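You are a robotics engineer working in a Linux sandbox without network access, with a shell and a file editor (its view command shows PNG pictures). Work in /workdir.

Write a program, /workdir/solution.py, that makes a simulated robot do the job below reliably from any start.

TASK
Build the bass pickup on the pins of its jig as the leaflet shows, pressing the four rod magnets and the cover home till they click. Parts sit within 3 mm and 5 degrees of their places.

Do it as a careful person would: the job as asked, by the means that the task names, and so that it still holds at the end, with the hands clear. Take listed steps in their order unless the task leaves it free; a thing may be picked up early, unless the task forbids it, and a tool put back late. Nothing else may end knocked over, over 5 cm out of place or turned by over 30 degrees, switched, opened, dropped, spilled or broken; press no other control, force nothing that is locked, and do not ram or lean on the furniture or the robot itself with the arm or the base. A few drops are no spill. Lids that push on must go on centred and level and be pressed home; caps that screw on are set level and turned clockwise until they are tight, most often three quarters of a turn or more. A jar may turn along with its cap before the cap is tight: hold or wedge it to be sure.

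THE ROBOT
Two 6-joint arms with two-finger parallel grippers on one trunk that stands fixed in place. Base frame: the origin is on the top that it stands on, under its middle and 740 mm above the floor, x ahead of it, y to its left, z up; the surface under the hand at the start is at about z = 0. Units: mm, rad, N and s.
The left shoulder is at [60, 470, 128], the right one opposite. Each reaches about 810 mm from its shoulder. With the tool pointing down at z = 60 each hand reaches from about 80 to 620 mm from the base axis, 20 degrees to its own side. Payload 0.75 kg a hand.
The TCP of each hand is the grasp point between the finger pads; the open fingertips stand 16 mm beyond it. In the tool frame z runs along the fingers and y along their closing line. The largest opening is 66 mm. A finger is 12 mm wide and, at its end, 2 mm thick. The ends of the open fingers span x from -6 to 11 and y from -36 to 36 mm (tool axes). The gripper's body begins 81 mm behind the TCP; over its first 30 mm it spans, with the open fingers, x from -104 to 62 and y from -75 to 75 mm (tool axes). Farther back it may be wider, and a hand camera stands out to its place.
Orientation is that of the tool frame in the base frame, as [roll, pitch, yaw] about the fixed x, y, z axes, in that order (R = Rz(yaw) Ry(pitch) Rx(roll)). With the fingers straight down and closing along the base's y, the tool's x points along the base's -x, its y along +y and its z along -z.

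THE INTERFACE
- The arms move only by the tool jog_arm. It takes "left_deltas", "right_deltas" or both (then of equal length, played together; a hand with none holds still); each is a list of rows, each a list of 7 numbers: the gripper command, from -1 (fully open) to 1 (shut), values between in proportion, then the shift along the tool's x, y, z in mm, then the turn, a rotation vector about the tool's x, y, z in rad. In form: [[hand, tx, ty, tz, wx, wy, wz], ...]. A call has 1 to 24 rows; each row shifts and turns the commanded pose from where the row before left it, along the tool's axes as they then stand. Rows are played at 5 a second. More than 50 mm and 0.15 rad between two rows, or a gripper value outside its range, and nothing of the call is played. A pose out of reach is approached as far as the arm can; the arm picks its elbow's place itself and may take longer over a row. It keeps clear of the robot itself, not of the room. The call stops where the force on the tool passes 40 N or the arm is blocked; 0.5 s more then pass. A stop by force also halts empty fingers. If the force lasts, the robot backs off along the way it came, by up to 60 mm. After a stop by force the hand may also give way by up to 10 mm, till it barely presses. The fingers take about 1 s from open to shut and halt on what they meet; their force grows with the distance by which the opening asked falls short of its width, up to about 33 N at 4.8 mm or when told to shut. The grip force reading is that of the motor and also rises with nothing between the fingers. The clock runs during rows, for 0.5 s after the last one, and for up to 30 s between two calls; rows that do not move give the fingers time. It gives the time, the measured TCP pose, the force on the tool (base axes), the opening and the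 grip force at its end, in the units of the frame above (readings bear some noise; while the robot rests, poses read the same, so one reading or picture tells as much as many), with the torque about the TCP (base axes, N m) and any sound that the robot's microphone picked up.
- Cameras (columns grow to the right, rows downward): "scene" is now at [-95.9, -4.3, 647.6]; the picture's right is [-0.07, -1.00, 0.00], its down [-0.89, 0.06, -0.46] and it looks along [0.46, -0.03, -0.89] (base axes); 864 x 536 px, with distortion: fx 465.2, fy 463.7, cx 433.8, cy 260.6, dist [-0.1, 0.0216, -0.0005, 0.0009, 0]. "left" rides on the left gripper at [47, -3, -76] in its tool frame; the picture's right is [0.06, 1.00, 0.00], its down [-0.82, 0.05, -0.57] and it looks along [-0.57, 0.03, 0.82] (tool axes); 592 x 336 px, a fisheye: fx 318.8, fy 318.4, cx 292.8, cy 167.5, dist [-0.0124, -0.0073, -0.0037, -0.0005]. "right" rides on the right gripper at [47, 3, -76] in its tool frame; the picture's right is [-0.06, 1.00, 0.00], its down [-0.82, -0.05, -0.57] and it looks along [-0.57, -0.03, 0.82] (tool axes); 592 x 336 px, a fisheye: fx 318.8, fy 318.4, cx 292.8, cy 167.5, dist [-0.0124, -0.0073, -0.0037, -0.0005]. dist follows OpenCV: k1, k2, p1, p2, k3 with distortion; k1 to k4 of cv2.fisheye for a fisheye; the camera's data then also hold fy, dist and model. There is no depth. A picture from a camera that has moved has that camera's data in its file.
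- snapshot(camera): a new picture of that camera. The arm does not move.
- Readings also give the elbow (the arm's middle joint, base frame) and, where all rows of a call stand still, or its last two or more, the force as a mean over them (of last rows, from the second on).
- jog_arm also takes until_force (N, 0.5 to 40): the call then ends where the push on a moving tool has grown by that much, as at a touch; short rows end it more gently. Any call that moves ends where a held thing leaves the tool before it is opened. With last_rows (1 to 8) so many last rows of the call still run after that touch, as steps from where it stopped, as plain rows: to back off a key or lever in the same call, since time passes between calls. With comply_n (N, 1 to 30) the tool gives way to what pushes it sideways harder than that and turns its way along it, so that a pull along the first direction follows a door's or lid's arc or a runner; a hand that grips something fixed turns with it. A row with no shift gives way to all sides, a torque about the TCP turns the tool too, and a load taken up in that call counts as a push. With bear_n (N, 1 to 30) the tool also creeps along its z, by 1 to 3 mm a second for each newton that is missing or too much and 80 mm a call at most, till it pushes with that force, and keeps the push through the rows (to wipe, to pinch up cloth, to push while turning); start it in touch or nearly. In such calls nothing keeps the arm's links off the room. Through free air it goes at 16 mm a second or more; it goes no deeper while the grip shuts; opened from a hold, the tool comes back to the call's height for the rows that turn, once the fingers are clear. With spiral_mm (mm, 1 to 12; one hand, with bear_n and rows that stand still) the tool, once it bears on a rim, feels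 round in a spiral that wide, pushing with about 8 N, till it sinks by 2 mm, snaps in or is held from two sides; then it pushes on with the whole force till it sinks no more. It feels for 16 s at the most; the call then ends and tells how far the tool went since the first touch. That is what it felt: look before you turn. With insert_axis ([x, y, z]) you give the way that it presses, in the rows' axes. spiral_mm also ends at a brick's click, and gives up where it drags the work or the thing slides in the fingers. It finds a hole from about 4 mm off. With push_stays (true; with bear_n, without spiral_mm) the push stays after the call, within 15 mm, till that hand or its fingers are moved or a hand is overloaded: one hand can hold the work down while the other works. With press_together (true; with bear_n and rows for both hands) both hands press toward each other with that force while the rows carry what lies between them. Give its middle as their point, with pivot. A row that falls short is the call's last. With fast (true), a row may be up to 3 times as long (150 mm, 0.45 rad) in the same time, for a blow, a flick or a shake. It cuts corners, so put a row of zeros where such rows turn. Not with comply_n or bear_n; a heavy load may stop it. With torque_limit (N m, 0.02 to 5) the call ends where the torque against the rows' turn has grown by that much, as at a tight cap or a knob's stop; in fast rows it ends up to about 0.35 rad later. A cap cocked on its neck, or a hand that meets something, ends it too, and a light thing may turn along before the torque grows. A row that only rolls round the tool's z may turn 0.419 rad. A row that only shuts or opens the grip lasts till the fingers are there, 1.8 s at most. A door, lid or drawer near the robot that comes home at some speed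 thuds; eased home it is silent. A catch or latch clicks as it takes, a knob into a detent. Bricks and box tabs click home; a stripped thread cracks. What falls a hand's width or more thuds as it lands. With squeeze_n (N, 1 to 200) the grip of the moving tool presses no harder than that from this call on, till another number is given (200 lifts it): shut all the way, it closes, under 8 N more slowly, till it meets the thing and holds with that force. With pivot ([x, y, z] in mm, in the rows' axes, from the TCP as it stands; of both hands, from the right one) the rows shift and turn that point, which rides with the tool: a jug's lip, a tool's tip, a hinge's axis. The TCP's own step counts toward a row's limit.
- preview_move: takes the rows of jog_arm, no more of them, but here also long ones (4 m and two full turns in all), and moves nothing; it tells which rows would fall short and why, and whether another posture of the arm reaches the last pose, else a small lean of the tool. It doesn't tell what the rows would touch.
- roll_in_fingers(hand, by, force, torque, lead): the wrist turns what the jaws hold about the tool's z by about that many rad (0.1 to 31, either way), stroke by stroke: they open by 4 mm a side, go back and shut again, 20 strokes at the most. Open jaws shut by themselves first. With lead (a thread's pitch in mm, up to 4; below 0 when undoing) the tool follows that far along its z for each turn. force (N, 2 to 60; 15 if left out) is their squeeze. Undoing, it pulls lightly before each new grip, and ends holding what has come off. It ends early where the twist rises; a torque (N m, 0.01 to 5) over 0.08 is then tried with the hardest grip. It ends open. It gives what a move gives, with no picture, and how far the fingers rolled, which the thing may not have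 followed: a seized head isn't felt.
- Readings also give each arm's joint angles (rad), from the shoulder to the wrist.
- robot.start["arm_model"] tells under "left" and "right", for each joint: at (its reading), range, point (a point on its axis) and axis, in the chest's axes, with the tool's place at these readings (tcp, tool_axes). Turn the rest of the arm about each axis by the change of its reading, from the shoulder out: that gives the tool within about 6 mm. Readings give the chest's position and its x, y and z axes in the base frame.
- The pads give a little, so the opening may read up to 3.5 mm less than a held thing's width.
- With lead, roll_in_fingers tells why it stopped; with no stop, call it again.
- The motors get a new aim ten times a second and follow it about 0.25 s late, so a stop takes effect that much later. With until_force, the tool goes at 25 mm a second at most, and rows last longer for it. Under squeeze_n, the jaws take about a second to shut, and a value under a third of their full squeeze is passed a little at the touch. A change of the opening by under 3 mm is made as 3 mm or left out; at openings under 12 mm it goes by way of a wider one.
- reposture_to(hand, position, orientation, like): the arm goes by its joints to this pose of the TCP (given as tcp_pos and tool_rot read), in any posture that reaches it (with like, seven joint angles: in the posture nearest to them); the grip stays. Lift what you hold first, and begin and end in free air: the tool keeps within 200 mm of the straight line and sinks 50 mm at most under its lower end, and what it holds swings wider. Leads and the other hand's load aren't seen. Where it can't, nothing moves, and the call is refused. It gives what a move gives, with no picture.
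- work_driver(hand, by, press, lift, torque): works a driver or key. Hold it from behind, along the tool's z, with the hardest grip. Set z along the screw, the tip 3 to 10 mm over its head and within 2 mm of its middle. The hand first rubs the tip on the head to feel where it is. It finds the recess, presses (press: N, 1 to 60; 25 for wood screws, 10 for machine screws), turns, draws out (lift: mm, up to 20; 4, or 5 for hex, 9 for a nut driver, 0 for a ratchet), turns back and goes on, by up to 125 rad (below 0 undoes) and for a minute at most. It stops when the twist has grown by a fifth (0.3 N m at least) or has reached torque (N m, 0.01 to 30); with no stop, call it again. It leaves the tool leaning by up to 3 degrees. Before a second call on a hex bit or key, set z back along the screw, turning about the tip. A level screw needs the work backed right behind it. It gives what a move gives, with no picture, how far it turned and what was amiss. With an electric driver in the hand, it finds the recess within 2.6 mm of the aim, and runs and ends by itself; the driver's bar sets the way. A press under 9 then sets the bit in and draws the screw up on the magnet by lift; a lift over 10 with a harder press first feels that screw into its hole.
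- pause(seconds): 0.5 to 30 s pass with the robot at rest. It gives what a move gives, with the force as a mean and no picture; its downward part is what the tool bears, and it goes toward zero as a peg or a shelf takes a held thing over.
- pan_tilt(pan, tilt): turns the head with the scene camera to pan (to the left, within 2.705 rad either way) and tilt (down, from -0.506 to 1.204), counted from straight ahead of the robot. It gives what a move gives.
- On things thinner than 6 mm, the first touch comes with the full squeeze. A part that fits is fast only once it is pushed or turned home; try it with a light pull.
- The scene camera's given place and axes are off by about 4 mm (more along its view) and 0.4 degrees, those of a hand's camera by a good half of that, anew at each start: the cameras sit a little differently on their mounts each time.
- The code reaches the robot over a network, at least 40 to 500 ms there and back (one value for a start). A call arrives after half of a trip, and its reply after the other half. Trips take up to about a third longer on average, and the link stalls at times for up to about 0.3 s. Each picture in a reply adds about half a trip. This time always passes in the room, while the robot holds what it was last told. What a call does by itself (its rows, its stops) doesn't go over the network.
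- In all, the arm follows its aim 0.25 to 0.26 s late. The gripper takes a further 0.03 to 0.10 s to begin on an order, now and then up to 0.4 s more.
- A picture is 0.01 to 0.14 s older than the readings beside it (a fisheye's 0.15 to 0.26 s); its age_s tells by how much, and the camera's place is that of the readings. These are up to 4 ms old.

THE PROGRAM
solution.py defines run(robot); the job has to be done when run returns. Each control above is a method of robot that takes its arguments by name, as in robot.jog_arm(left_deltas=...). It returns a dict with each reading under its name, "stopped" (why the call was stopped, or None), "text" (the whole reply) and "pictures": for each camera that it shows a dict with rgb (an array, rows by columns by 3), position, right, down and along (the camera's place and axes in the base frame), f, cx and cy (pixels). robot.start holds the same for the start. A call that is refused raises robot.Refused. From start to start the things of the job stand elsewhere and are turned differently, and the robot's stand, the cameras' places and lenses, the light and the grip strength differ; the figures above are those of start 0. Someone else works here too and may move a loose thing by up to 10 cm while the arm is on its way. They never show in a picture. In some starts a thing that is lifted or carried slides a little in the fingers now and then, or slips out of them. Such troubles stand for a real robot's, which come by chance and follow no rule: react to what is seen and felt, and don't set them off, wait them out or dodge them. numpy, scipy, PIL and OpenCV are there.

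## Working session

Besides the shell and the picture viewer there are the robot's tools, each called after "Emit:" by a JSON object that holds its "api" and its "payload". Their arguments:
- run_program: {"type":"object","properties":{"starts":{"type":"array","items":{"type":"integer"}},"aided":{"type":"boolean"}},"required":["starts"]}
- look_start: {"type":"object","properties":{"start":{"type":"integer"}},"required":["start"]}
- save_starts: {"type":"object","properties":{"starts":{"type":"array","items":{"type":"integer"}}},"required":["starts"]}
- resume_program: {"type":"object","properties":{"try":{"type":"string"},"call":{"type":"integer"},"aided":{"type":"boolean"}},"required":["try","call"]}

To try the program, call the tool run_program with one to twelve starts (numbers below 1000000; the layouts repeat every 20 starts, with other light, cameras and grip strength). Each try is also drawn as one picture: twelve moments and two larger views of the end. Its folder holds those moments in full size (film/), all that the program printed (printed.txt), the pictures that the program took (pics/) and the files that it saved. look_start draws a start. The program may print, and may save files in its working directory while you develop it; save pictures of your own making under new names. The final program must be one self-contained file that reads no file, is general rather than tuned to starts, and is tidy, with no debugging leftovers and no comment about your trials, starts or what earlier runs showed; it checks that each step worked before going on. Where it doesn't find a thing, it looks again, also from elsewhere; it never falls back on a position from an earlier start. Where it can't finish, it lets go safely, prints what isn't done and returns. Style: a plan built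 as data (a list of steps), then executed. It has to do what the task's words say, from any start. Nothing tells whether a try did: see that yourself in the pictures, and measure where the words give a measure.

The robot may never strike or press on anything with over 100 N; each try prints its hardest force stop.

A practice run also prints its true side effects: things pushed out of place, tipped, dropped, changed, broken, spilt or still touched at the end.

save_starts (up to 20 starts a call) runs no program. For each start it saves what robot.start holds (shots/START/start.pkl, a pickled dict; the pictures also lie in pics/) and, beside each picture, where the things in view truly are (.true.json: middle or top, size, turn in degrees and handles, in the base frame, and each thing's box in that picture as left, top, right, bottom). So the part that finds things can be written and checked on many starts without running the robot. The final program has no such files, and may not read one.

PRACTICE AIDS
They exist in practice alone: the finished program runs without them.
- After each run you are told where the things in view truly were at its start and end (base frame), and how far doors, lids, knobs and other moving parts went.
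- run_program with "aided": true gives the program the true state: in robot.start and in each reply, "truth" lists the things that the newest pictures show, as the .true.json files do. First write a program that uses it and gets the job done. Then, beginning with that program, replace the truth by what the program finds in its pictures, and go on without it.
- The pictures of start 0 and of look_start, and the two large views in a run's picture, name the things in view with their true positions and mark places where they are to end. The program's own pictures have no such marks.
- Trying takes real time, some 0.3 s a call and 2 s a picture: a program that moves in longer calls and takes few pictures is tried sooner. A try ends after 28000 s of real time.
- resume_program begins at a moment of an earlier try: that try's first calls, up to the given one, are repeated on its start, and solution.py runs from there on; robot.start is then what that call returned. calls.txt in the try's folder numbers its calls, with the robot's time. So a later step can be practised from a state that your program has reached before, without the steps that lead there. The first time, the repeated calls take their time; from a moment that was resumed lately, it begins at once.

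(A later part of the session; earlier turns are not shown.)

View /workdir/v/leaf.png

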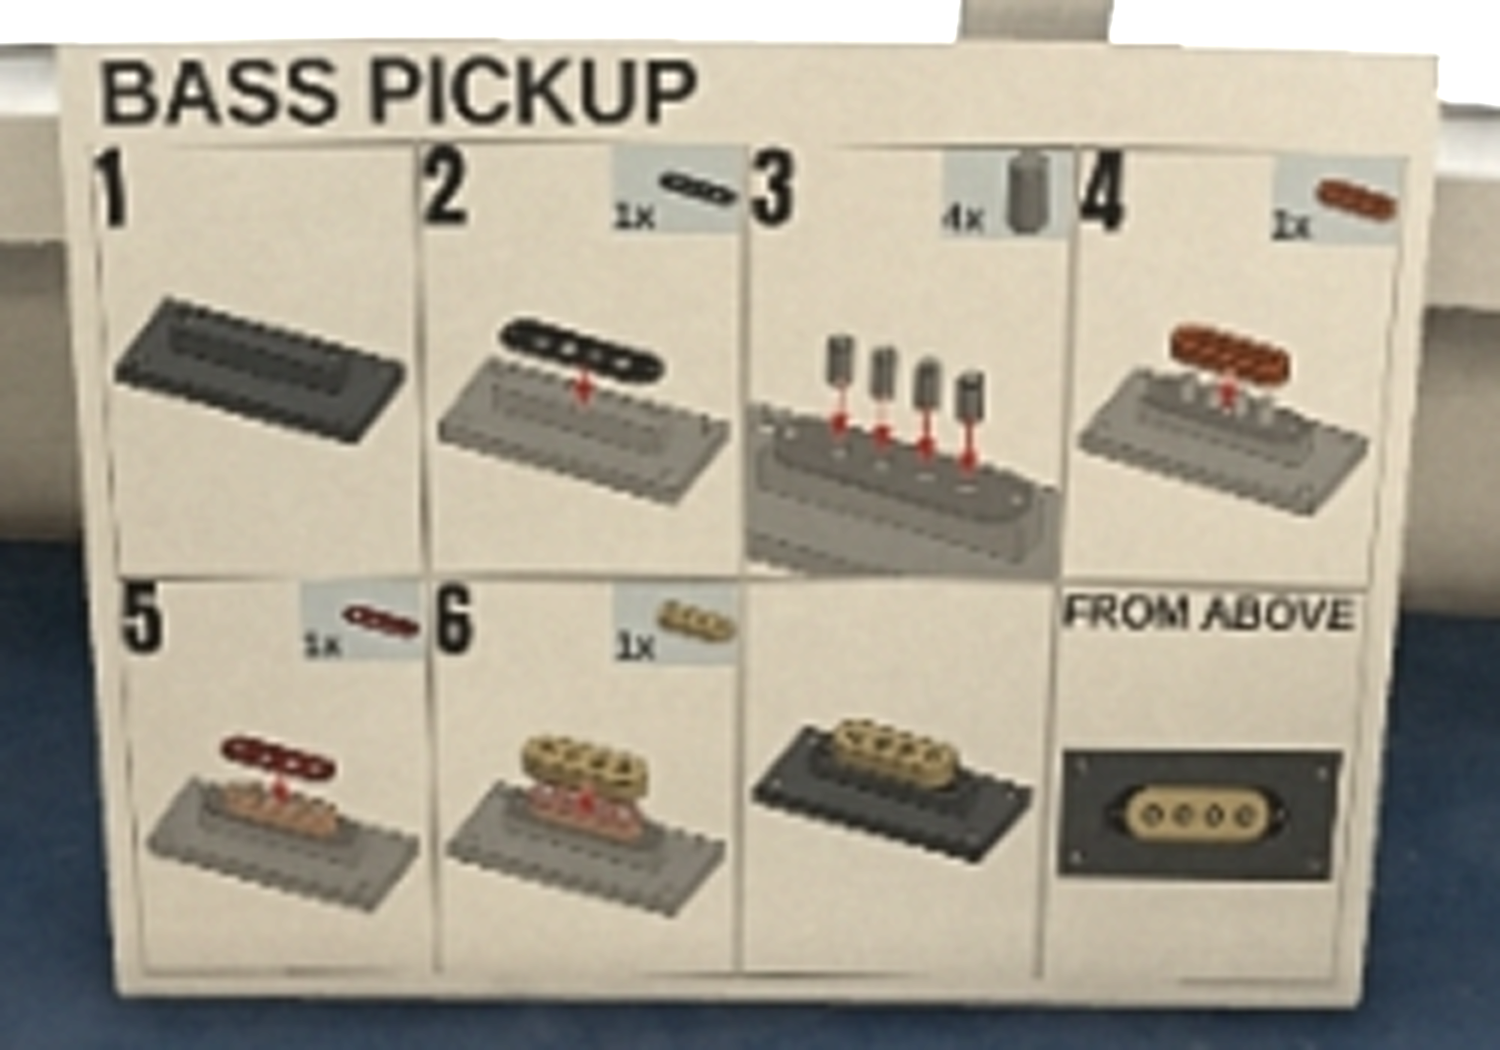

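View /workdir/v/m4.png

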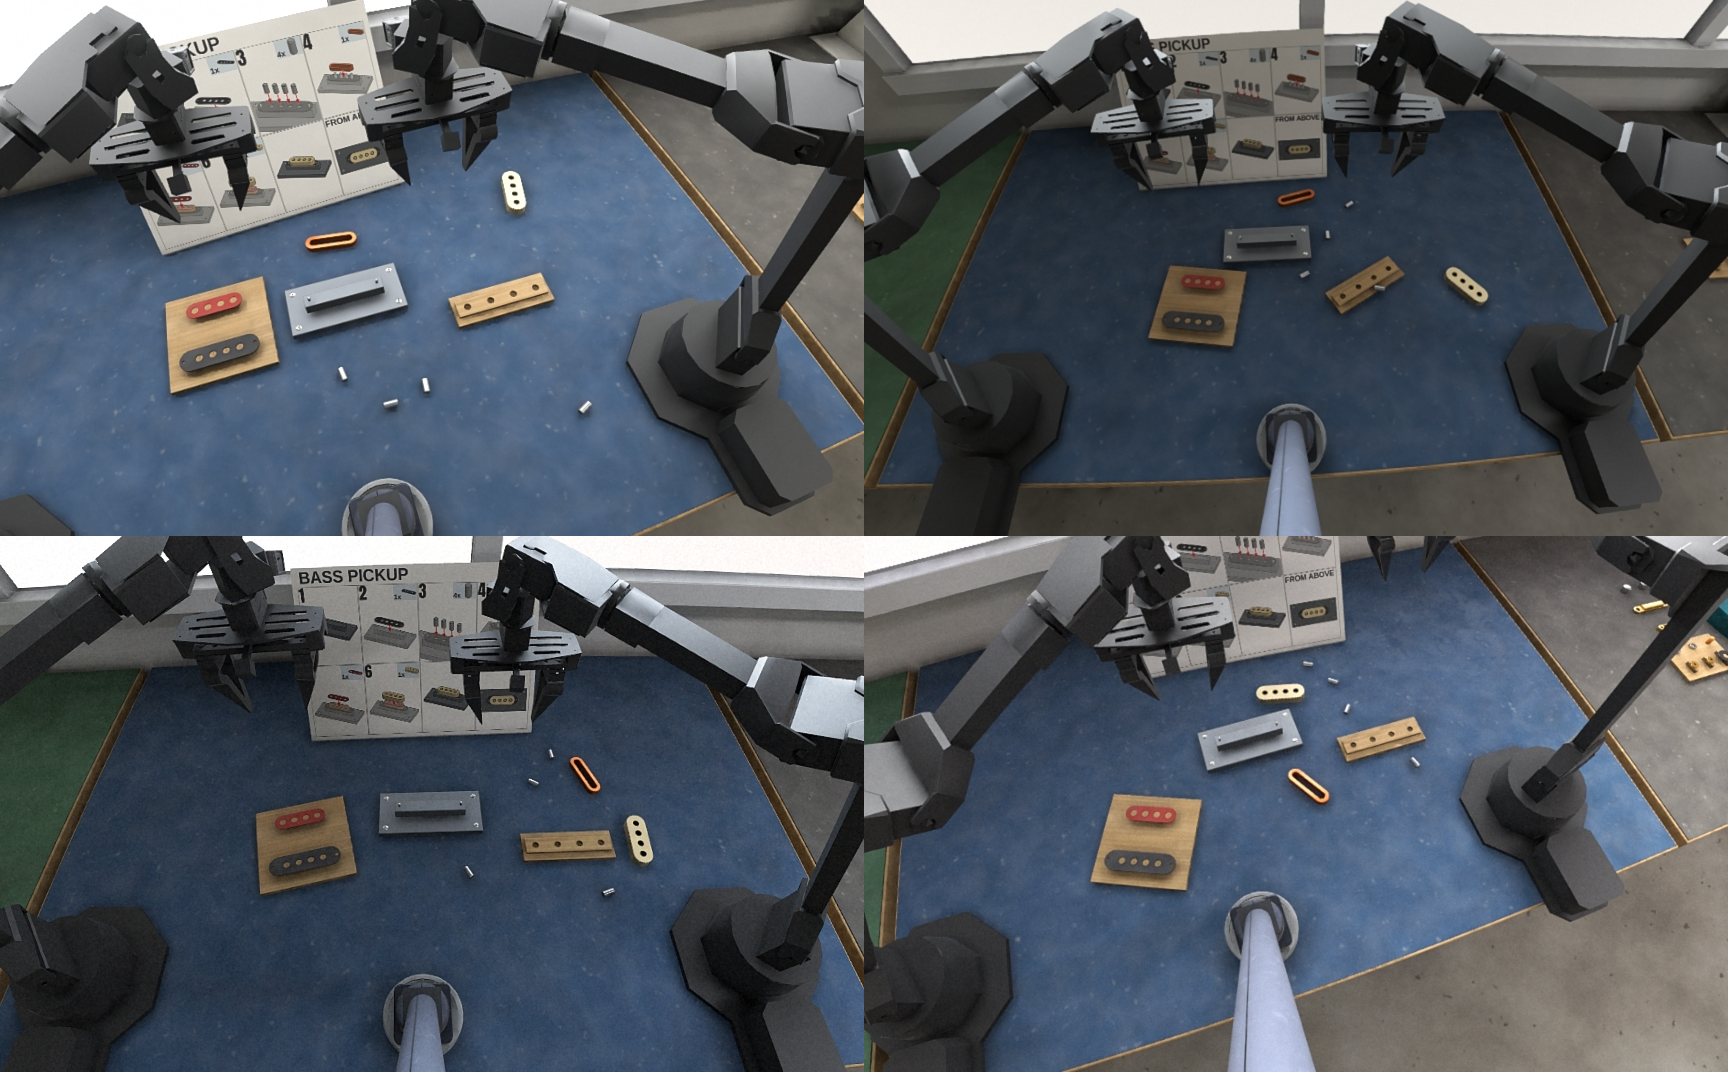

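Emit:
{"api": "look_start", "payload": {"start": 17}}

```text
time: 0.0
left_tcp_pos: [323.6, 144.5, 250.8]
left_tool_rot: [3.133, -0.007, 3.14]
left_ft_force: [-0.8, 0.9, -0.4]
left_wrist_torque: [-0.03, -0.03, 0.02]
left_opening: 66.0
left_grip_force: 0.1
left_joint angles: [0.89, 0.222, 0.0, 1.206, 0.0, 1.726, 0.888]
left_elbow: [138.1, 374.0, 407.9]
right_tcp_pos: [326.1, -139.5, 253.2]
right_tool_rot: [-3.135, -0.007, -3.14]
right_ft_force: [0.5, 0.1, -0.1]
right_wrist_torque: [0.0, 0.01, 0.03]
right_opening: 66.0
right_grip_force: 0.0
right_joint angles: [0.894, 0.244, 0.0, 1.164, 0.002, 1.744, 0.89]
right_elbow: [142.0, -368.0, 404.9]
chest position: [-0.0, -0.0, 128.0]
chest axes: [[1.0, 0.0, 0.0], [0.0, 1.0, 0.0], [0.0, 0.0, 1.0]]
head pan, tilt: [-0.059, 0.993]
pictures: runs/002_start17/pics/000_scene.png, runs/002_start17/pics/000_right.png, runs/002_start17/pics/000_left.png
```

```bash
cd /workdir; cat > solution.py <<'EOF'
import numpy as np, pickle, time, os
from scipy.spatial.transform import Rotation as Rot
def pose(r,h): return np.array(r[h+'_tcp_pos']), Rot.from_euler('xyz',r[h+'_tool_rot']).as_matrix()
def rows_to(p0,R0,p1,R1,g,step=30,rs=0.12):
    rv=Rot.from_matrix(R0.T@R1).as_rotvec()
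    n=int(max(1,np.ceil(np.linalg.norm(p1-p0)/step),np.ceil(np.linalg.norm(rv)/rs)))
    out=[];R=R0
    for i in range(n):
        out.append([g]+list(R.T@(p1-p0)/n)+list(rv/n)); R=R@Rot.from_rotvec(rv/n).as_matrix()
    return [[float(x) for x in r] for r in out]
def down(yaw,pitch=0):
    return Rot.from_euler('z',yaw,degrees=True).as_matrix()@np.diag([-1.,1,-1])@Rot.from_euler('y',pitch,degrees=True).as_matrix()
def run(robot):
    print(os.getcwd(), dir(robot))
    r=robot.start
    print(r.get('truth'))
    h='right'
    p,R=pose(r,h)
    def show(tag,r,h):
        print(tag,r['time'],r[h+'_tcp_pos'],r[h+'_tool_rot'],r[h+'_ft_force'],r[h+'_opening'],r['stopped'],list(r['pictures']))
    t=time.time()
    r=robot.jog_arm(right_deltas=rows_to(p,R,np.array([370,-60,120.]),down(0),-1))
    print(time.time()-t); print(r['text']); print(r.keys()); print(r.get('truth'))
    for i in range(3):
        t=time.time();r=robot.jog_arm(right_deltas=[[-1,0,0,0,0,0,0]]);show('zero %.1f'%(time.time()-t),r,h)
    for i in range(6):
        r=robot.jog_arm(right_deltas=[[-1,1,0,0,0,0,0]]);show('x+1',r,h)
    for i in range(6):
        r=robot.jog_arm(right_deltas=[[-1,-1,0,0,0,0,0]]);show('x-1',r,h)
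    t=time.time();r=robot.snapshot(camera='right');print(time.time()-t);print(r['text']);print(r.keys())
    t=time.time();r=robot.pause(seconds=1);print(time.time()-t);print(r['text']);print(r.keys())
    t=time.time();r=robot.preview_move(right_deltas=[[-1,0,0,0,0,0.8,0],[-1,-400,0,0,0,0,0]]);print(time.time()-t);print(r['text']);print(r.keys())
    t=time.time();r=robot.pan_tilt(pan=0,tilt=1.0);print(time.time()-t);print(r['text']);print(r.keys())
EOF
```

```text
(no output)
```

Emit:
{"api": "run_program", "payload": {"starts": [0], "aided": true}}

```text
start 0: the program ran to its end; ended at 16 s after 20 calls; force stops 0; side effects: none; picture: runs/003_start0/film.png
truly, at the start (base frame, mm): long bobbin plate middle [326.0, 187.0, 17.0], turned -94.0 degrees; copper coil middle [407.0, 69.0, 6.0], turned -7.0 degrees; short bobbin plate middle [406.0, 181.0, 17.0], turned -94.0 degrees; rod magnet middle [297.0, 49.0, 5.0], turned 12.0 degrees; rod magnet middle [460.0, -171.0, 5.0], turned -114.0 degrees; rod magnet middle [459.0, -259.0, 5.0], turned -48.0 degrees; rod magnet middle [516.0, -124.0, 5.0], turned -24.0 degrees; oval pickup cover middle [184.0, 5.0, 8.0], turned -115.0 degrees; ribbed parts board middle [366.0, 184.0, 8.0], turned -94.0 degrees; magnet rack middle [430.0, -279.0, 7.0], turned -51.0 degrees; leaflet middle [657.0, -37.0, 133.0], turned -95.0 degrees
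truly, at the end (base frame, mm): long bobbin plate middle [326.0, 187.0, 17.0], turned -94.0 degrees; copper coil middle [407.0, 69.0, 6.0], turned -7.0 degrees; short bobbin plate middle [406.0, 181.0, 17.0], turned -94.0 degrees; rod magnet middle [297.0, 49.0, 5.0], turned 12.0 degrees; rod magnet middle [460.0, -171.0, 5.0], turned -114.0 degrees; rod magnet middle [459.0, -259.0, 5.0], turned -48.0 degrees; rod magnet middle [516.0, -124.0, 5.0], turned -24.0 degrees; oval pickup cover middle [184.0, 5.0, 8.0], turned -115.0 degrees; magnet rack middle [430.0, -279.0, 7.0], turned -51.0 degrees; ribbed parts board middle [366.0, 184.0, 8.0], turned -94.0 degrees; leaflet middle [657.0, -37.0, 133.0], turned -95.0 degrees
0.77, 0.79]
left_wrist_torque: [0.04, 0.05, -0.01]
left_opening: 66.0
left_grip_force: 0.1
left_joint angles: [0.88, 0.169, 0.0, 1.234, 0.0, 1.745, 0.88]
left_elbow: [130.1, 386.0, 413.9]
right_tcp_pos: [369.0, -59.6, 123.5]
right_tool_rot: [3.136, 0.0, -3.14]
right_ft_force: [-6.5, -8.1, -2.0]
right_mean force: [-7.12, -8.74, -2.08]
right_wrist_torque: [0.14, -0.13, -0.01]
right_opening: 66.0
right_grip_force: 0.0
right_joint angles: [0.925, 0.578, 0.0, 1.072, 0.003, 1.487, 0.922]
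right_elbow: [189.0, -298.9, 347.1]
chest position: [0.1, -0.2, 128.1]
chest axes: [[1.0, 0.0, 0.0], [0.0, 1.0, 0.0], [0.0, 0.0, 1.0]]
head pan, tilt: [-0.068, 1.091]
dict_keys(['stopped', 'text', 'time', 'left_tcp_pos', 'left_tool_rot', 'left_ft_force', 'left_mean force', 'left_wrist_torque', 'left_opening', 'left_grip_force', 'left_joint angles', 'left_elbow', 'right_tcp_pos', 'right_tool_rot', 'right_ft_force', 'right_mean force', 'right_wrist_torque', 'right_opening', 'right_grip_force', 'right_joint angles', 'right_elbow', 'chest position', 'chest axes', 'head pan, tilt', 'truth', 'pictures'])
0.14125943183898926
right hand would fall short: row 1, 2 (row 1: joint 5 at its end (1 is at the shoulder); short by 1.0 mm and 0.244 rad; no clear posture reaches the last pose from here)
dict_keys(['stopped', 'text', 'right hand would fall short', 'truth', 'pictures'])
0.40228891372680664
time: 16.3
left_tcp_pos: [316.9, 158.9, 263.6]
left_tool_rot: [3.135, -0.005, -3.141]
left_ft_force: [0.7, -1.0, 1.2]
left_wrist_torque: [0.02, 0.04, 0.01]
left_opening: 66.0
left_grip_force: 0.1
left_joint angles: [0.88, 0.169, 0.0, 1.234, 0.0, 1.745, 0.88]
left_elbow: [130.1, 386.0, 413.9]
right_tcp_pos: [369.2, -59.6, 123.5]
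right_tool_rot: [3.136, 0.0, -3.14]
right_ft_force: [-6.7, -7.8, -2.2]
right_wrist_torque: [0.09, -0.12, 0.0]
right_opening: 66.0
right_grip_force: 0.0
right_joint angles: [0.923, 0.578, 0.0, 1.072, 0.003, 1.489, 0.922]
right_elbow: [189.0, -298.9, 347.1]
chest position: [0.1, -0.2, 128.1]
chest axes: [[1.0, 0.0, 0.0], [0.0, 1.0, 0.0], [0.0, 0.0, 1.0]]
head pan, tilt: [0.0, 1.002]
dict_keys(['stopped', 'text', 'time', 'left_tcp_pos', 'left_tool_rot', 'left_ft_force', 'left_wrist_torque', 'left_opening', 'left_grip_force', 'left_joint angles', 'left_elbow', 'right_tcp_pos', 'right_tool_rot', 'right_ft_force', 'right_wrist_torque', 'right_opening', 'right_grip_force', 'right_joint angles', 'right_elbow', 'chest position', 'chest axes', 'head pan, tilt', 'truth', 'pictures'])
```

```bash
cd /workdir; ls -R runs/003_start0 | head -70; cut -c1-260 runs/003_start0/printed.txt | head -75; cat runs/003_start0/calls.txt | cut -c1-150 | head -8
```

```text
runs/003_start0:
calls.txt
film
film.png
pics
printed.txt
solution.py

runs/003_start0/film:
00_0s.png
01_0s.png
02_5s.png
03_5s.png
04_5s.png
05_10s.png
06_10s.png
07_16s.png
08_16s.png
09_16s.png
10_16s.png
11_16s.png

runs/003_start0/pics:
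000_left.json
000_left.png
000_right.json
000_right.png
000_scene.json
000_scene.png
019_right.json
019_right.png
/workdir/runs/003_start0 ['Refused', '__class__', '__delattr__', '__dict__', '__dir__', '__doc__', '__eq__', '__firstlineno__', '__format__', '__ge__', '__getattr__', '__getattribute__', '__getstate__', '__gt__', '__hash__', '__init__', '__init_subclass__', '_
[{'name': 'long bobbin plate', 'centre': [326.0, 187.0, 17.0], 'size': [112.0, 32.0, 2.0], 'yaw': -94.0, 'tilt': 0, 'foot_top_z': [16.0, 18.0]}, {'name': 'copper coil', 'centre': [407.0, 69.0, 6.0], 'size': [82.0, 25.0, 11.0], 'yaw': -7.0, 'tilt': 0, 'foot_top
0.8089966773986816
time: 2.0
left_tcp_pos: [317.2, 158.5, 263.6]
left_tool_rot: [3.136, -0.005, -3.141]
left_ft_force: [0.6, -1.2, 0.3]
left_wrist_torque: [0.0, 0.0, 0.0]
left_opening: 66.0
left_grip_force: 0.0
left_joint angles: [0.88, 0.171, 0.0, 1.232, 0.002, 1.747, 0.88]
left_elbow: [130.0, 385.1, 413.9]
right_tcp_pos: [368.4, -62.7, 125.8]
right_tool_rot: [-3.138, -0.005, -3.14]
right_ft_force: [-6.7, -9.1, -1.8]
right_wrist_torque: [-0.23, 0.09, -0.04]
right_opening: 66.0
right_grip_force: 0.0
right_joint angles: [0.922, 0.574, 0.0, 1.072, 0.002, 1.503, 0.918]
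right_elbow: [188.9, -300.0, 347.9]
right joints allow a turn about the tool's z of: [2.094, -3.84]
chest position: [0.1, -0.2, 128.1]
chest axes: [[1.0, 0.0, 0.0], [0.0, 1.0, 0.0], [0.0, 0.0, 1.0]]
head pan, tilt: [-0.068, 1.091]
dict_keys(['stopped', 'text', 'time', 'left_tcp_pos', 'left_tool_rot', 'left_ft_force', 'left_wrist_torque', 'left_opening', 'left_grip_force', 'left_joint angles', 'left_elbow', 'right_tcp_pos', 'right_tool_rot', 'right_ft_force', 'right_wrist_torque', 'right
[{'name': 'long bobbin plate', 'centre': [326.0, 187.0, 17.0], 'size': [112.0, 32.0, 2.0], 'yaw': -94.0, 'tilt': 0, 'foot_top_z': [16.0, 18.0]}, {'name': 'copper coil', 'centre': [407.0, 69.0, 6.0], 'size': [82.0, 25.0, 11.0], 'yaw': -7.0, 'tilt': 0, 'foot_top
zero 0.3 2.7 [369.0, -62.2, 125.5] [-3.14, -0.003, -3.14] [-7.4, -8.2, -1.8] 66.0 None []
zero 0.3 3.5 [369.1, -62.1, 125.6] [-3.14, -0.003, -3.14] [-6.7, -7.8, -1.6] 66.0 None []
zero 0.3 4.3 [369.3, -62.0, 125.6] [-3.14, -0.003, -3.14] [-6.5, -8.1, -0.7] 66.0 None []
x+1 5.0 [369.9, -61.7, 125.6] [3.14, -0.002, -3.14] [1.1, 2.3, 3.3] 66.0 None []
x+1 5.8 [369.8, -61.3, 124.5] [3.138, 0.0, -3.14] [2.7, 3.6, 3.1] 66.0 None []
x+1 6.7 [369.2, -61.0, 122.7] [3.14, 0.0, -3.14] [4.0, 3.4, 2.3] 66.0 None []
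x+1 7.4 [367.6, -60.5, 121.3] [3.141, -0.003, -3.14] [4.6, 4.8, 2.9] 66.0 None []
x+1 8.2 [366.6, -61.5, 118.5] [-3.137, -0.007, -3.14] [4.0, 6.1, 2.3] 66.0 None []
x+1 8.9 [365.6, -61.3, 117.2] [-3.135, -0.007, -3.14] [4.5, 5.6, 1.9] 66.0 None []
x-1 9.7 [365.5, -61.3, 117.2] [-3.135, -0.007, -3.14] [-2.2, -3.6, -1.4] 66.0 None []
x-1 10.5 [365.5, -61.2, 117.2] [-3.135, -0.007, -3.14] [-2.1, -2.9, -0.6] 66.0 None []
x-1 11.2 [365.7, -61.0, 117.6] [-3.136, -0.007, -3.14] [-5.6, -6.4, -4.0] 66.0 None []
x-1 12.0 [366.6, -60.0, 119.3] [3.141, -0.004, -3.14] [-4.2, -6.4, -3.0] 66.0 None []
x-1 12.8 [368.2, -59.7, 123.1] [3.138, 0.0, -3.14] [-9.0, -10.2, -3.4] 66.0 None []
x-1 13.5 [368.8, -59.7, 123.4] [3.136, 0.0, -3.14] [-8.1, -9.6, -2.9] 66.0 None []
0.7537624835968018
taken
dict_keys(['stopped', 'text', 'taken', 'truth', 'pictures'])
0.5491654872894287
time: 15.2
left_tcp_pos: [316.9, 158.9, 263.6]
left_tool_rot: [3.135, -0.005, -3.141]
left_ft_force: [0.8, -0.1, 1.4]
left_mean force: [0.8, -0.77, 0.79]
left_wrist_torque: [0.04, 0.05, -0.01]
left_opening: 66.0
left_grip_force: 0.1
left_joint angles: [0.88, 0.169, 0.0, 1.234, 0.0, 1.745, 0.88]
left_elbow: [130.1, 386.0, 413.9]
right_tcp_pos: [369.0, -59.6, 123.5]
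right_tool_rot: [3.136, 0.0, -3.14]
right_ft_force: [-6.5, -8.1, -2.0]
right_mean force: [-7.12, -8.74, -2.08]
right_wrist_torque: [0.14, -0.13, -0.01]
right_opening: 66.0
right_grip_force: 0.0
right_joint angles: [0.925, 0.578, 0.0, 1.072, 0.003, 1.487, 0.922]
right_elbow: [189.0, -298.9, 347.1]
chest position: [0.1, -0.2, 128.1]
chest axes: [[1.0, 0.0, 0.0], [0.0, 1.0, 0.0], [0.0, 0.0, 1.0]]
head pan, tilt: [-0.068, 1.091]
dict_keys(['stopped', 'text', 'time', 'left_tcp_pos', 'left_tool_rot', 'left_ft_force', 'left_mean force', 'left_wrist_torque', 'left_opening', 'left_grip_force', 'left_joint angles', 'left_elbow', 'right_tcp_pos', 'right_tool_rot', 'right_ft_force', 'right_me
0.14125943183898926
right hand would fall short: row 1, 2 (row 1: joint 5 at its end (1 is at the shoulder); short by 1.0 mm and 0.244 rad; no clear posture reaches the last pose from here)
dict_keys(['stopped', 'text', 'right hand would fall short', 'truth', 'pictures'])
0.40228891372680664
time: 16.3
left_tcp_pos: [316.9, 158.9, 263.6]
left_tool_rot: [3.135, -0.005, -3.141]
1 2.0 s jog_arm
2 2.7 s jog_arm
3 3.5 s jog_arm
4 4.3 s jog_arm
5 5.0 s jog_arm
6 5.8 s jog_arm
7 6.7 s jog_arm
8 7.4 s jog_arm
```

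```bash
cd /workdir; python3 -c "
import cv2
a=cv2.imread('runs/003_start0/pics/019_right.png')
cv2.imwrite('v/a.png',cv2.resize(a,None,fx=2.5,fy=2.5,interpolation=cv2.INTER_CUBIC))"; cat runs/003_start0/pics/019_right.json
```

```text
{"position": [320.7, -56.8, 198.1], "right": [0.0564, 0.9984, 0.0038], "down": [0.8168, -0.0483, 0.5749], "along": [0.5742, -0.0293, -0.8182], "f": 318.8, "cx": 292.8, "cy": 167.5, "fy": 318.4, "dist": [-0.0124, -0.0073, -0.0037, -0.0005], "model": "fisheye", "age_s": 0.239}
```

View /workdir/v/a.png

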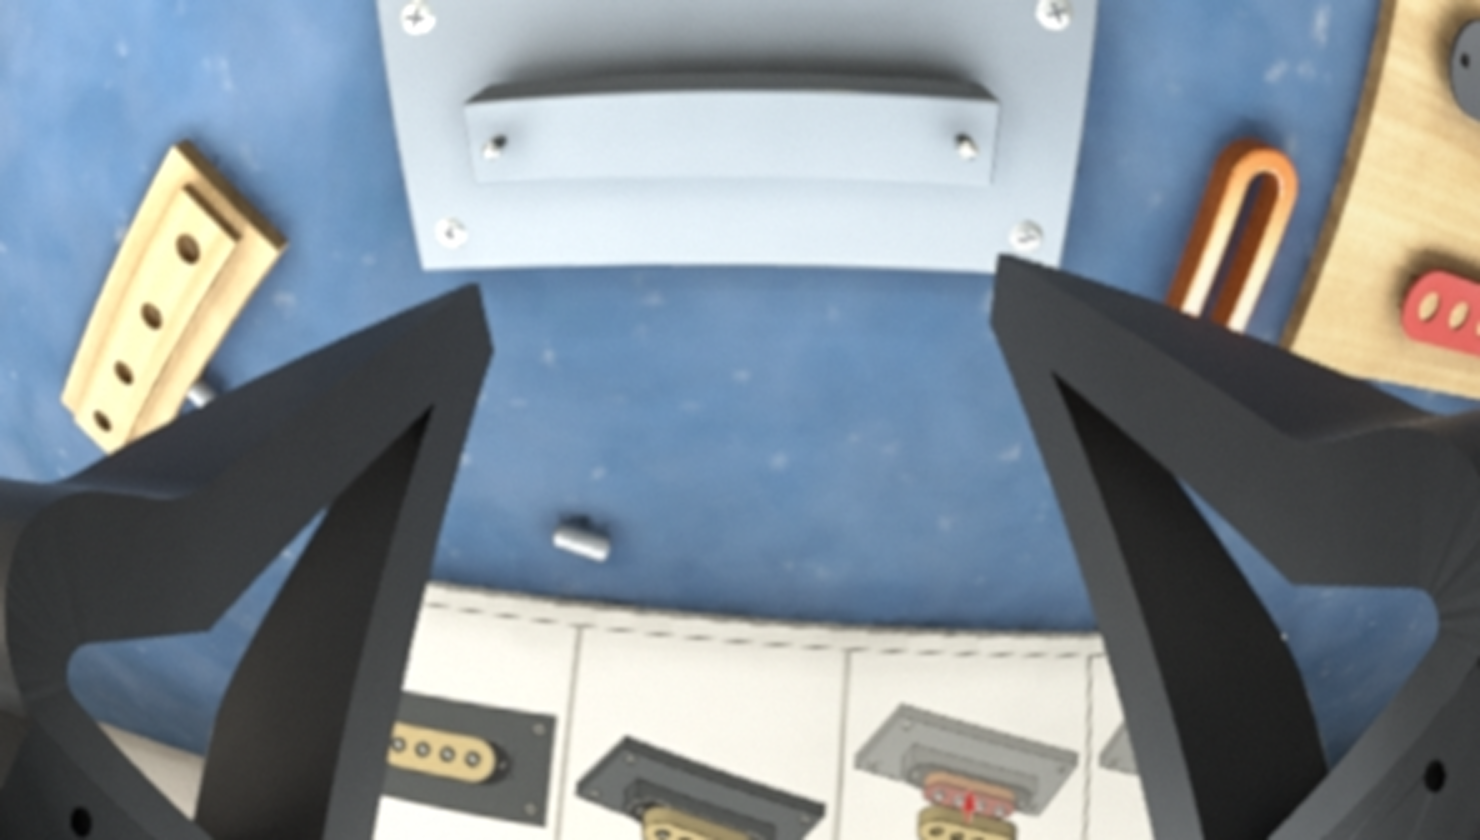

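View /workdir/runs/003_start0/film.png

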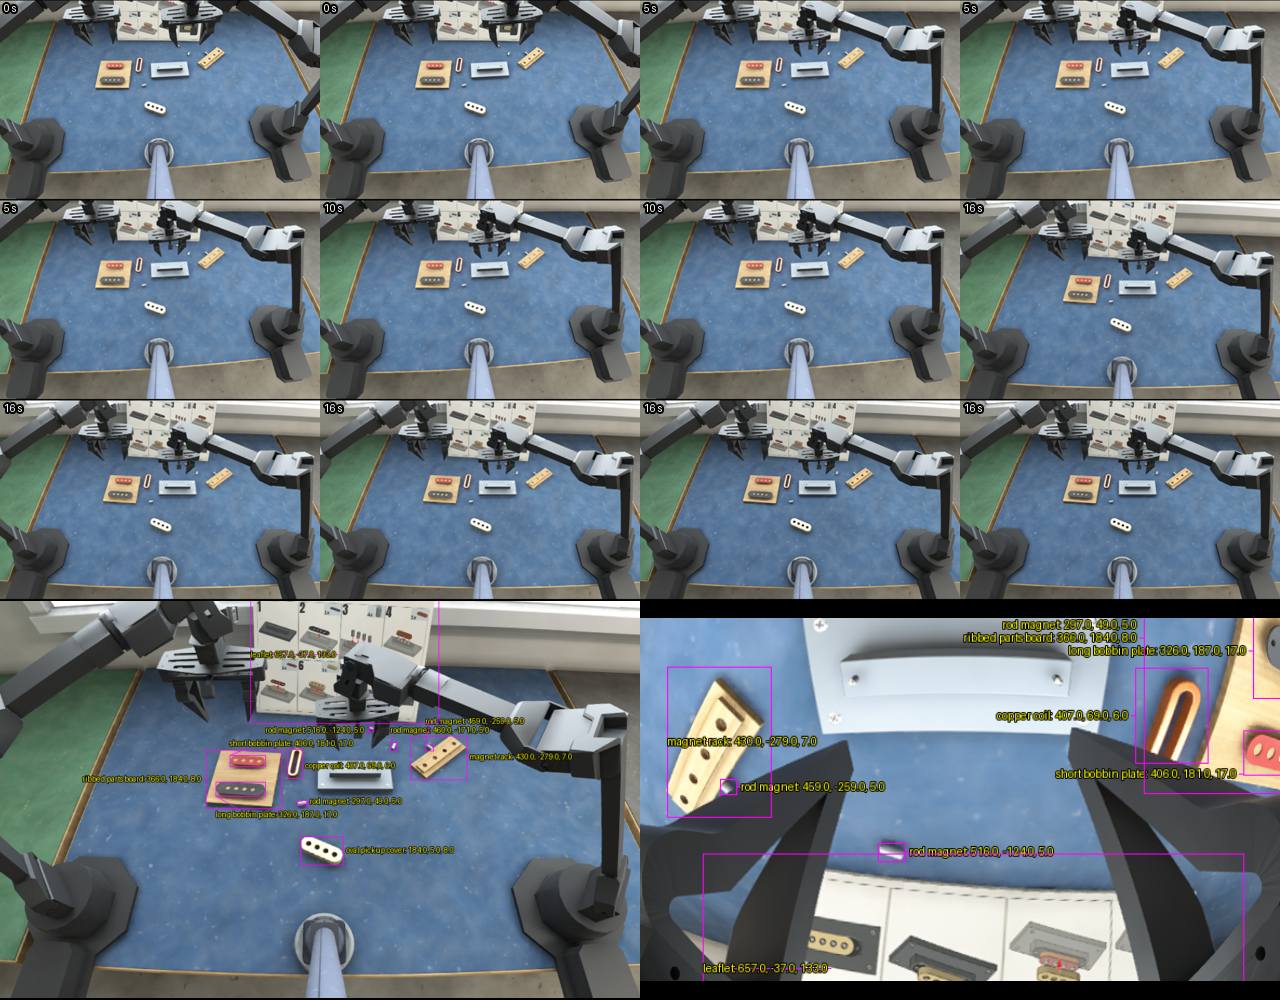

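```bash
mkdir -p /workdir/dev; cd /workdir/dev; cat > kin0.py <<'EOF'
import numpy as np
from scipy.spatial.transform import Rotation as Rot
def rx(a): c,s=np.cos(a),np.sin(a); return np.array([[1,0,0],[0,c,-s],[0,s,c]])
def ry(a): c,s=np.cos(a),np.sin(a); return np.array([[c,0,s],[0,1,0],[-s,0,c]])
def rz(a): c,s=np.cos(a),np.sin(a); return np.array([[c,-s,0],[s,c,0],[0,0,1]])
class Kin:
    def __init__(s,m,chest=(0,0,128.)):
        idx=[0,1,3,4,5,6]
        s.at=np.array(m['at'])[idx]; s.pt=np.array(m['point'])[idx]+chest; s.ax=np.array(m['axis'])[idx]; s.ax/=np.linalg.norm(s.ax,axis=1)[:,None]
        s.tcp=np.array(m['tcp'])+chest; s.R=Rot.from_matrix(np.array(m['tool_axes']).T).as_matrix(); s.rng=np.array(m['range'])[idx]
    def fk(s,q,jac=False):
        R=np.eye(3);t=np.zeros(3);A=[];P=[]
        for i in range(6):
            A.append(R@s.ax[i]);P.append(R@s.pt[i]+t)
            Ri=Rot.from_rotvec(s.ax[i]*(q[i]-s.at[i])).as_matrix()
            t=R@(s.pt[i]-Ri@s.pt[i])+t;R=R@Ri
        p=R@s.tcp+t
        if jac: return p,R@s.R,np.array([np.r_[np.cross(a,p-b),a] for a,b in zip(A,P)]).T
        return p,R@s.R
    def ik(s,p,R,q):
        q=np.array(q,float)
        for i in range(30):
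            p0,R0,J=s.fk(q,True)
            e=np.r_[p-p0,Rot.from_matrix(R@R0.T).as_rotvec()]
            d=np.linalg.solve(J,e); q+=d*min(1,0.3/np.abs(d).max()) if np.abs(d).max()>0 else 0
            if np.abs(d).max()<1e-7: break
        return q
EOF
cat > exp_common.py <<'EOF'
import numpy as np, pickle, time, os
from scipy.spatial.transform import Rotation as Rot
def pose(r,h): return np.array(r[h+'_tcp_pos']), Rot.from_euler('xyz',r[h+'_tool_rot']).as_matrix()
def rows_to(p0,R0,p1,R1,g,step=30,rs=0.12):
    rv=Rot.from_matrix(R0.T@R1).as_rotvec()
    n=int(max(1,np.ceil(np.linalg.norm(p1-p0)/step),np.ceil(np.linalg.norm(rv)/rs)))
    out=[];R=R0
    for i in range(n):
        out.append([g]+list(R.T@(p1-p0)/n)+list(rv/n)); R=R@Rot.from_rotvec(rv/n).as_matrix()
    return [[float(x) for x in r] for r in out]
def down(yaw,pitch=0):
    return Rot.from_euler('z',yaw,degrees=True).as_matrix()@np.diag([-1.,1,-1])@Rot.from_euler('y',pitch,degrees=True).as_matrix()
LOG=[]
class A:
    def __init__(s,robot,h):
        s.robot=robot;s.h=h;s.p,s.R=pose(robot.start,h);s.g=-1;s.r=robot.start
    def go(s,p=None,R=None,g=None,tag='',step=30,rs=0.12,still=0,**kw):
        p=s.p if p is None else np.array(p,float);R=s.R if R is None else R
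        if g is not None:s.g=g
        rows=rows_to(s.p,s.R,p,R,s.g,step,rs)+[[s.g,0,0,0,0,0,0]]*still
        for i in range(0,len(rows),24):
            s.r=s.robot.jog_arm(**{s.h+'_deltas':rows[i:i+24]},**kw)
        s.p,s.R=p,R
        LOG.append(dict(h=s.h,tag=tag,p=p,R=R,g=s.g,r={k:v for k,v in s.r.items() if k!='pictures'}))
        if s.r['stopped']: print(tag,'STOP',s.r['stopped'])
        return s.r
    def snap(s,tag='',cam=None):
        cam=cam or s.h
        r=s.robot.snapshot(camera=cam)
        LOG.append(dict(h=s.h,tag=tag,pic=r['pictures'][cam],cam=cam,truth=r.get('truth'),r={k:v for k,v in s.r.items() if k!='pictures'}))
def save(robot):
    pickle.dump(dict(start=robot.start,log=LOG),open('log.pkl','wb'))
EOF
cat exp_common.py > ../solution.py; cat >> ../solution.py <<'EOF'
def run(robot):
    a=A(robot,'right')
    P=np.array([350,-80,120.])
    a.go(P,down(0),tag='go',still=3)
    rng=np.random.default_rng(0)
    for ax in range(3):
        e=np.eye(3)[ax]
        for k in list(range(1,9))+list(range(7,-9,-1))+list(range(-7,1)):
            a.go(P+e*k*1.0,tag='s%d'%ax,still=1)
    for i in range(25):
        d=rng.normal(size=3);d*=rng.choice([5,10,20,40])/np.linalg.norm(d)
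        a.go(P+d,tag='out',still=2)
        a.go(P,tag='back',still=2)
    for i in range(4): a.go(tag='wait',still=10)
    save(robot)
EOF
```

```text
(no output)
```

Emit:
{"api": "run_program", "payload": {"starts": [0]}}

```text
start 0: the program ran to its end; ended at 168 s after 151 calls; force stops 0; side effects: none; picture: runs/004_start0/film.png
truly, at the start (base frame, mm): long bobbin plate middle [326.0, 187.0, 17.0], turned -94.0 degrees; copper coil middle [407.0, 69.0, 6.0], turned -7.0 degrees; short bobbin plate middle [406.0, 181.0, 17.0], turned -94.0 degrees; rod magnet middle [297.0, 49.0, 5.0], turned 12.0 degrees; rod magnet middle [460.0, -171.0, 5.0], turned -114.0 degrees; rod magnet middle [459.0, -259.0, 5.0], turned -48.0 degrees; rod magnet middle [516.0, -124.0, 5.0], turned -24.0 degrees; oval pickup cover middle [184.0, 5.0, 8.0], turned -115.0 degrees; ribbed parts board middle [366.0, 184.0, 8.0], turned -94.0 degrees; magnet rack middle [430.0, -279.0, 7.0], turned -51.0 degrees; leaflet middle [657.0, -37.0, 133.0], turned -95.0 degrees
truly, at the end (base frame, mm): long bobbin plate middle [326.0, 187.0, 17.0], turned -94.0 degrees; copper coil middle [407.0, 69.0, 6.0], turned -7.0 degrees; short bobbin plate middle [406.0, 181.0, 17.0], turned -94.0 degrees; rod magnet middle [297.0, 49.0, 5.0], turned 12.0 degrees; rod magnet middle [460.0, -171.0, 5.0], turned -114.0 degrees; rod magnet middle [459.0, -259.0, 5.0], turned -48.0 degrees; rod magnet middle [516.0, -124.0, 5.0], turned -24.0 degrees; oval pickup cover middle [184.0, 5.0, 8.0], turned -115.0 degrees; magnet rack middle [430.0, -279.0, 7.0], turned -51.0 degrees; ribbed parts board middle [366.0, 184.0, 8.0], turned -94.0 degrees; leaflet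 middle [657.0, -37.0, 133.0], turned -95.0 degrees
```

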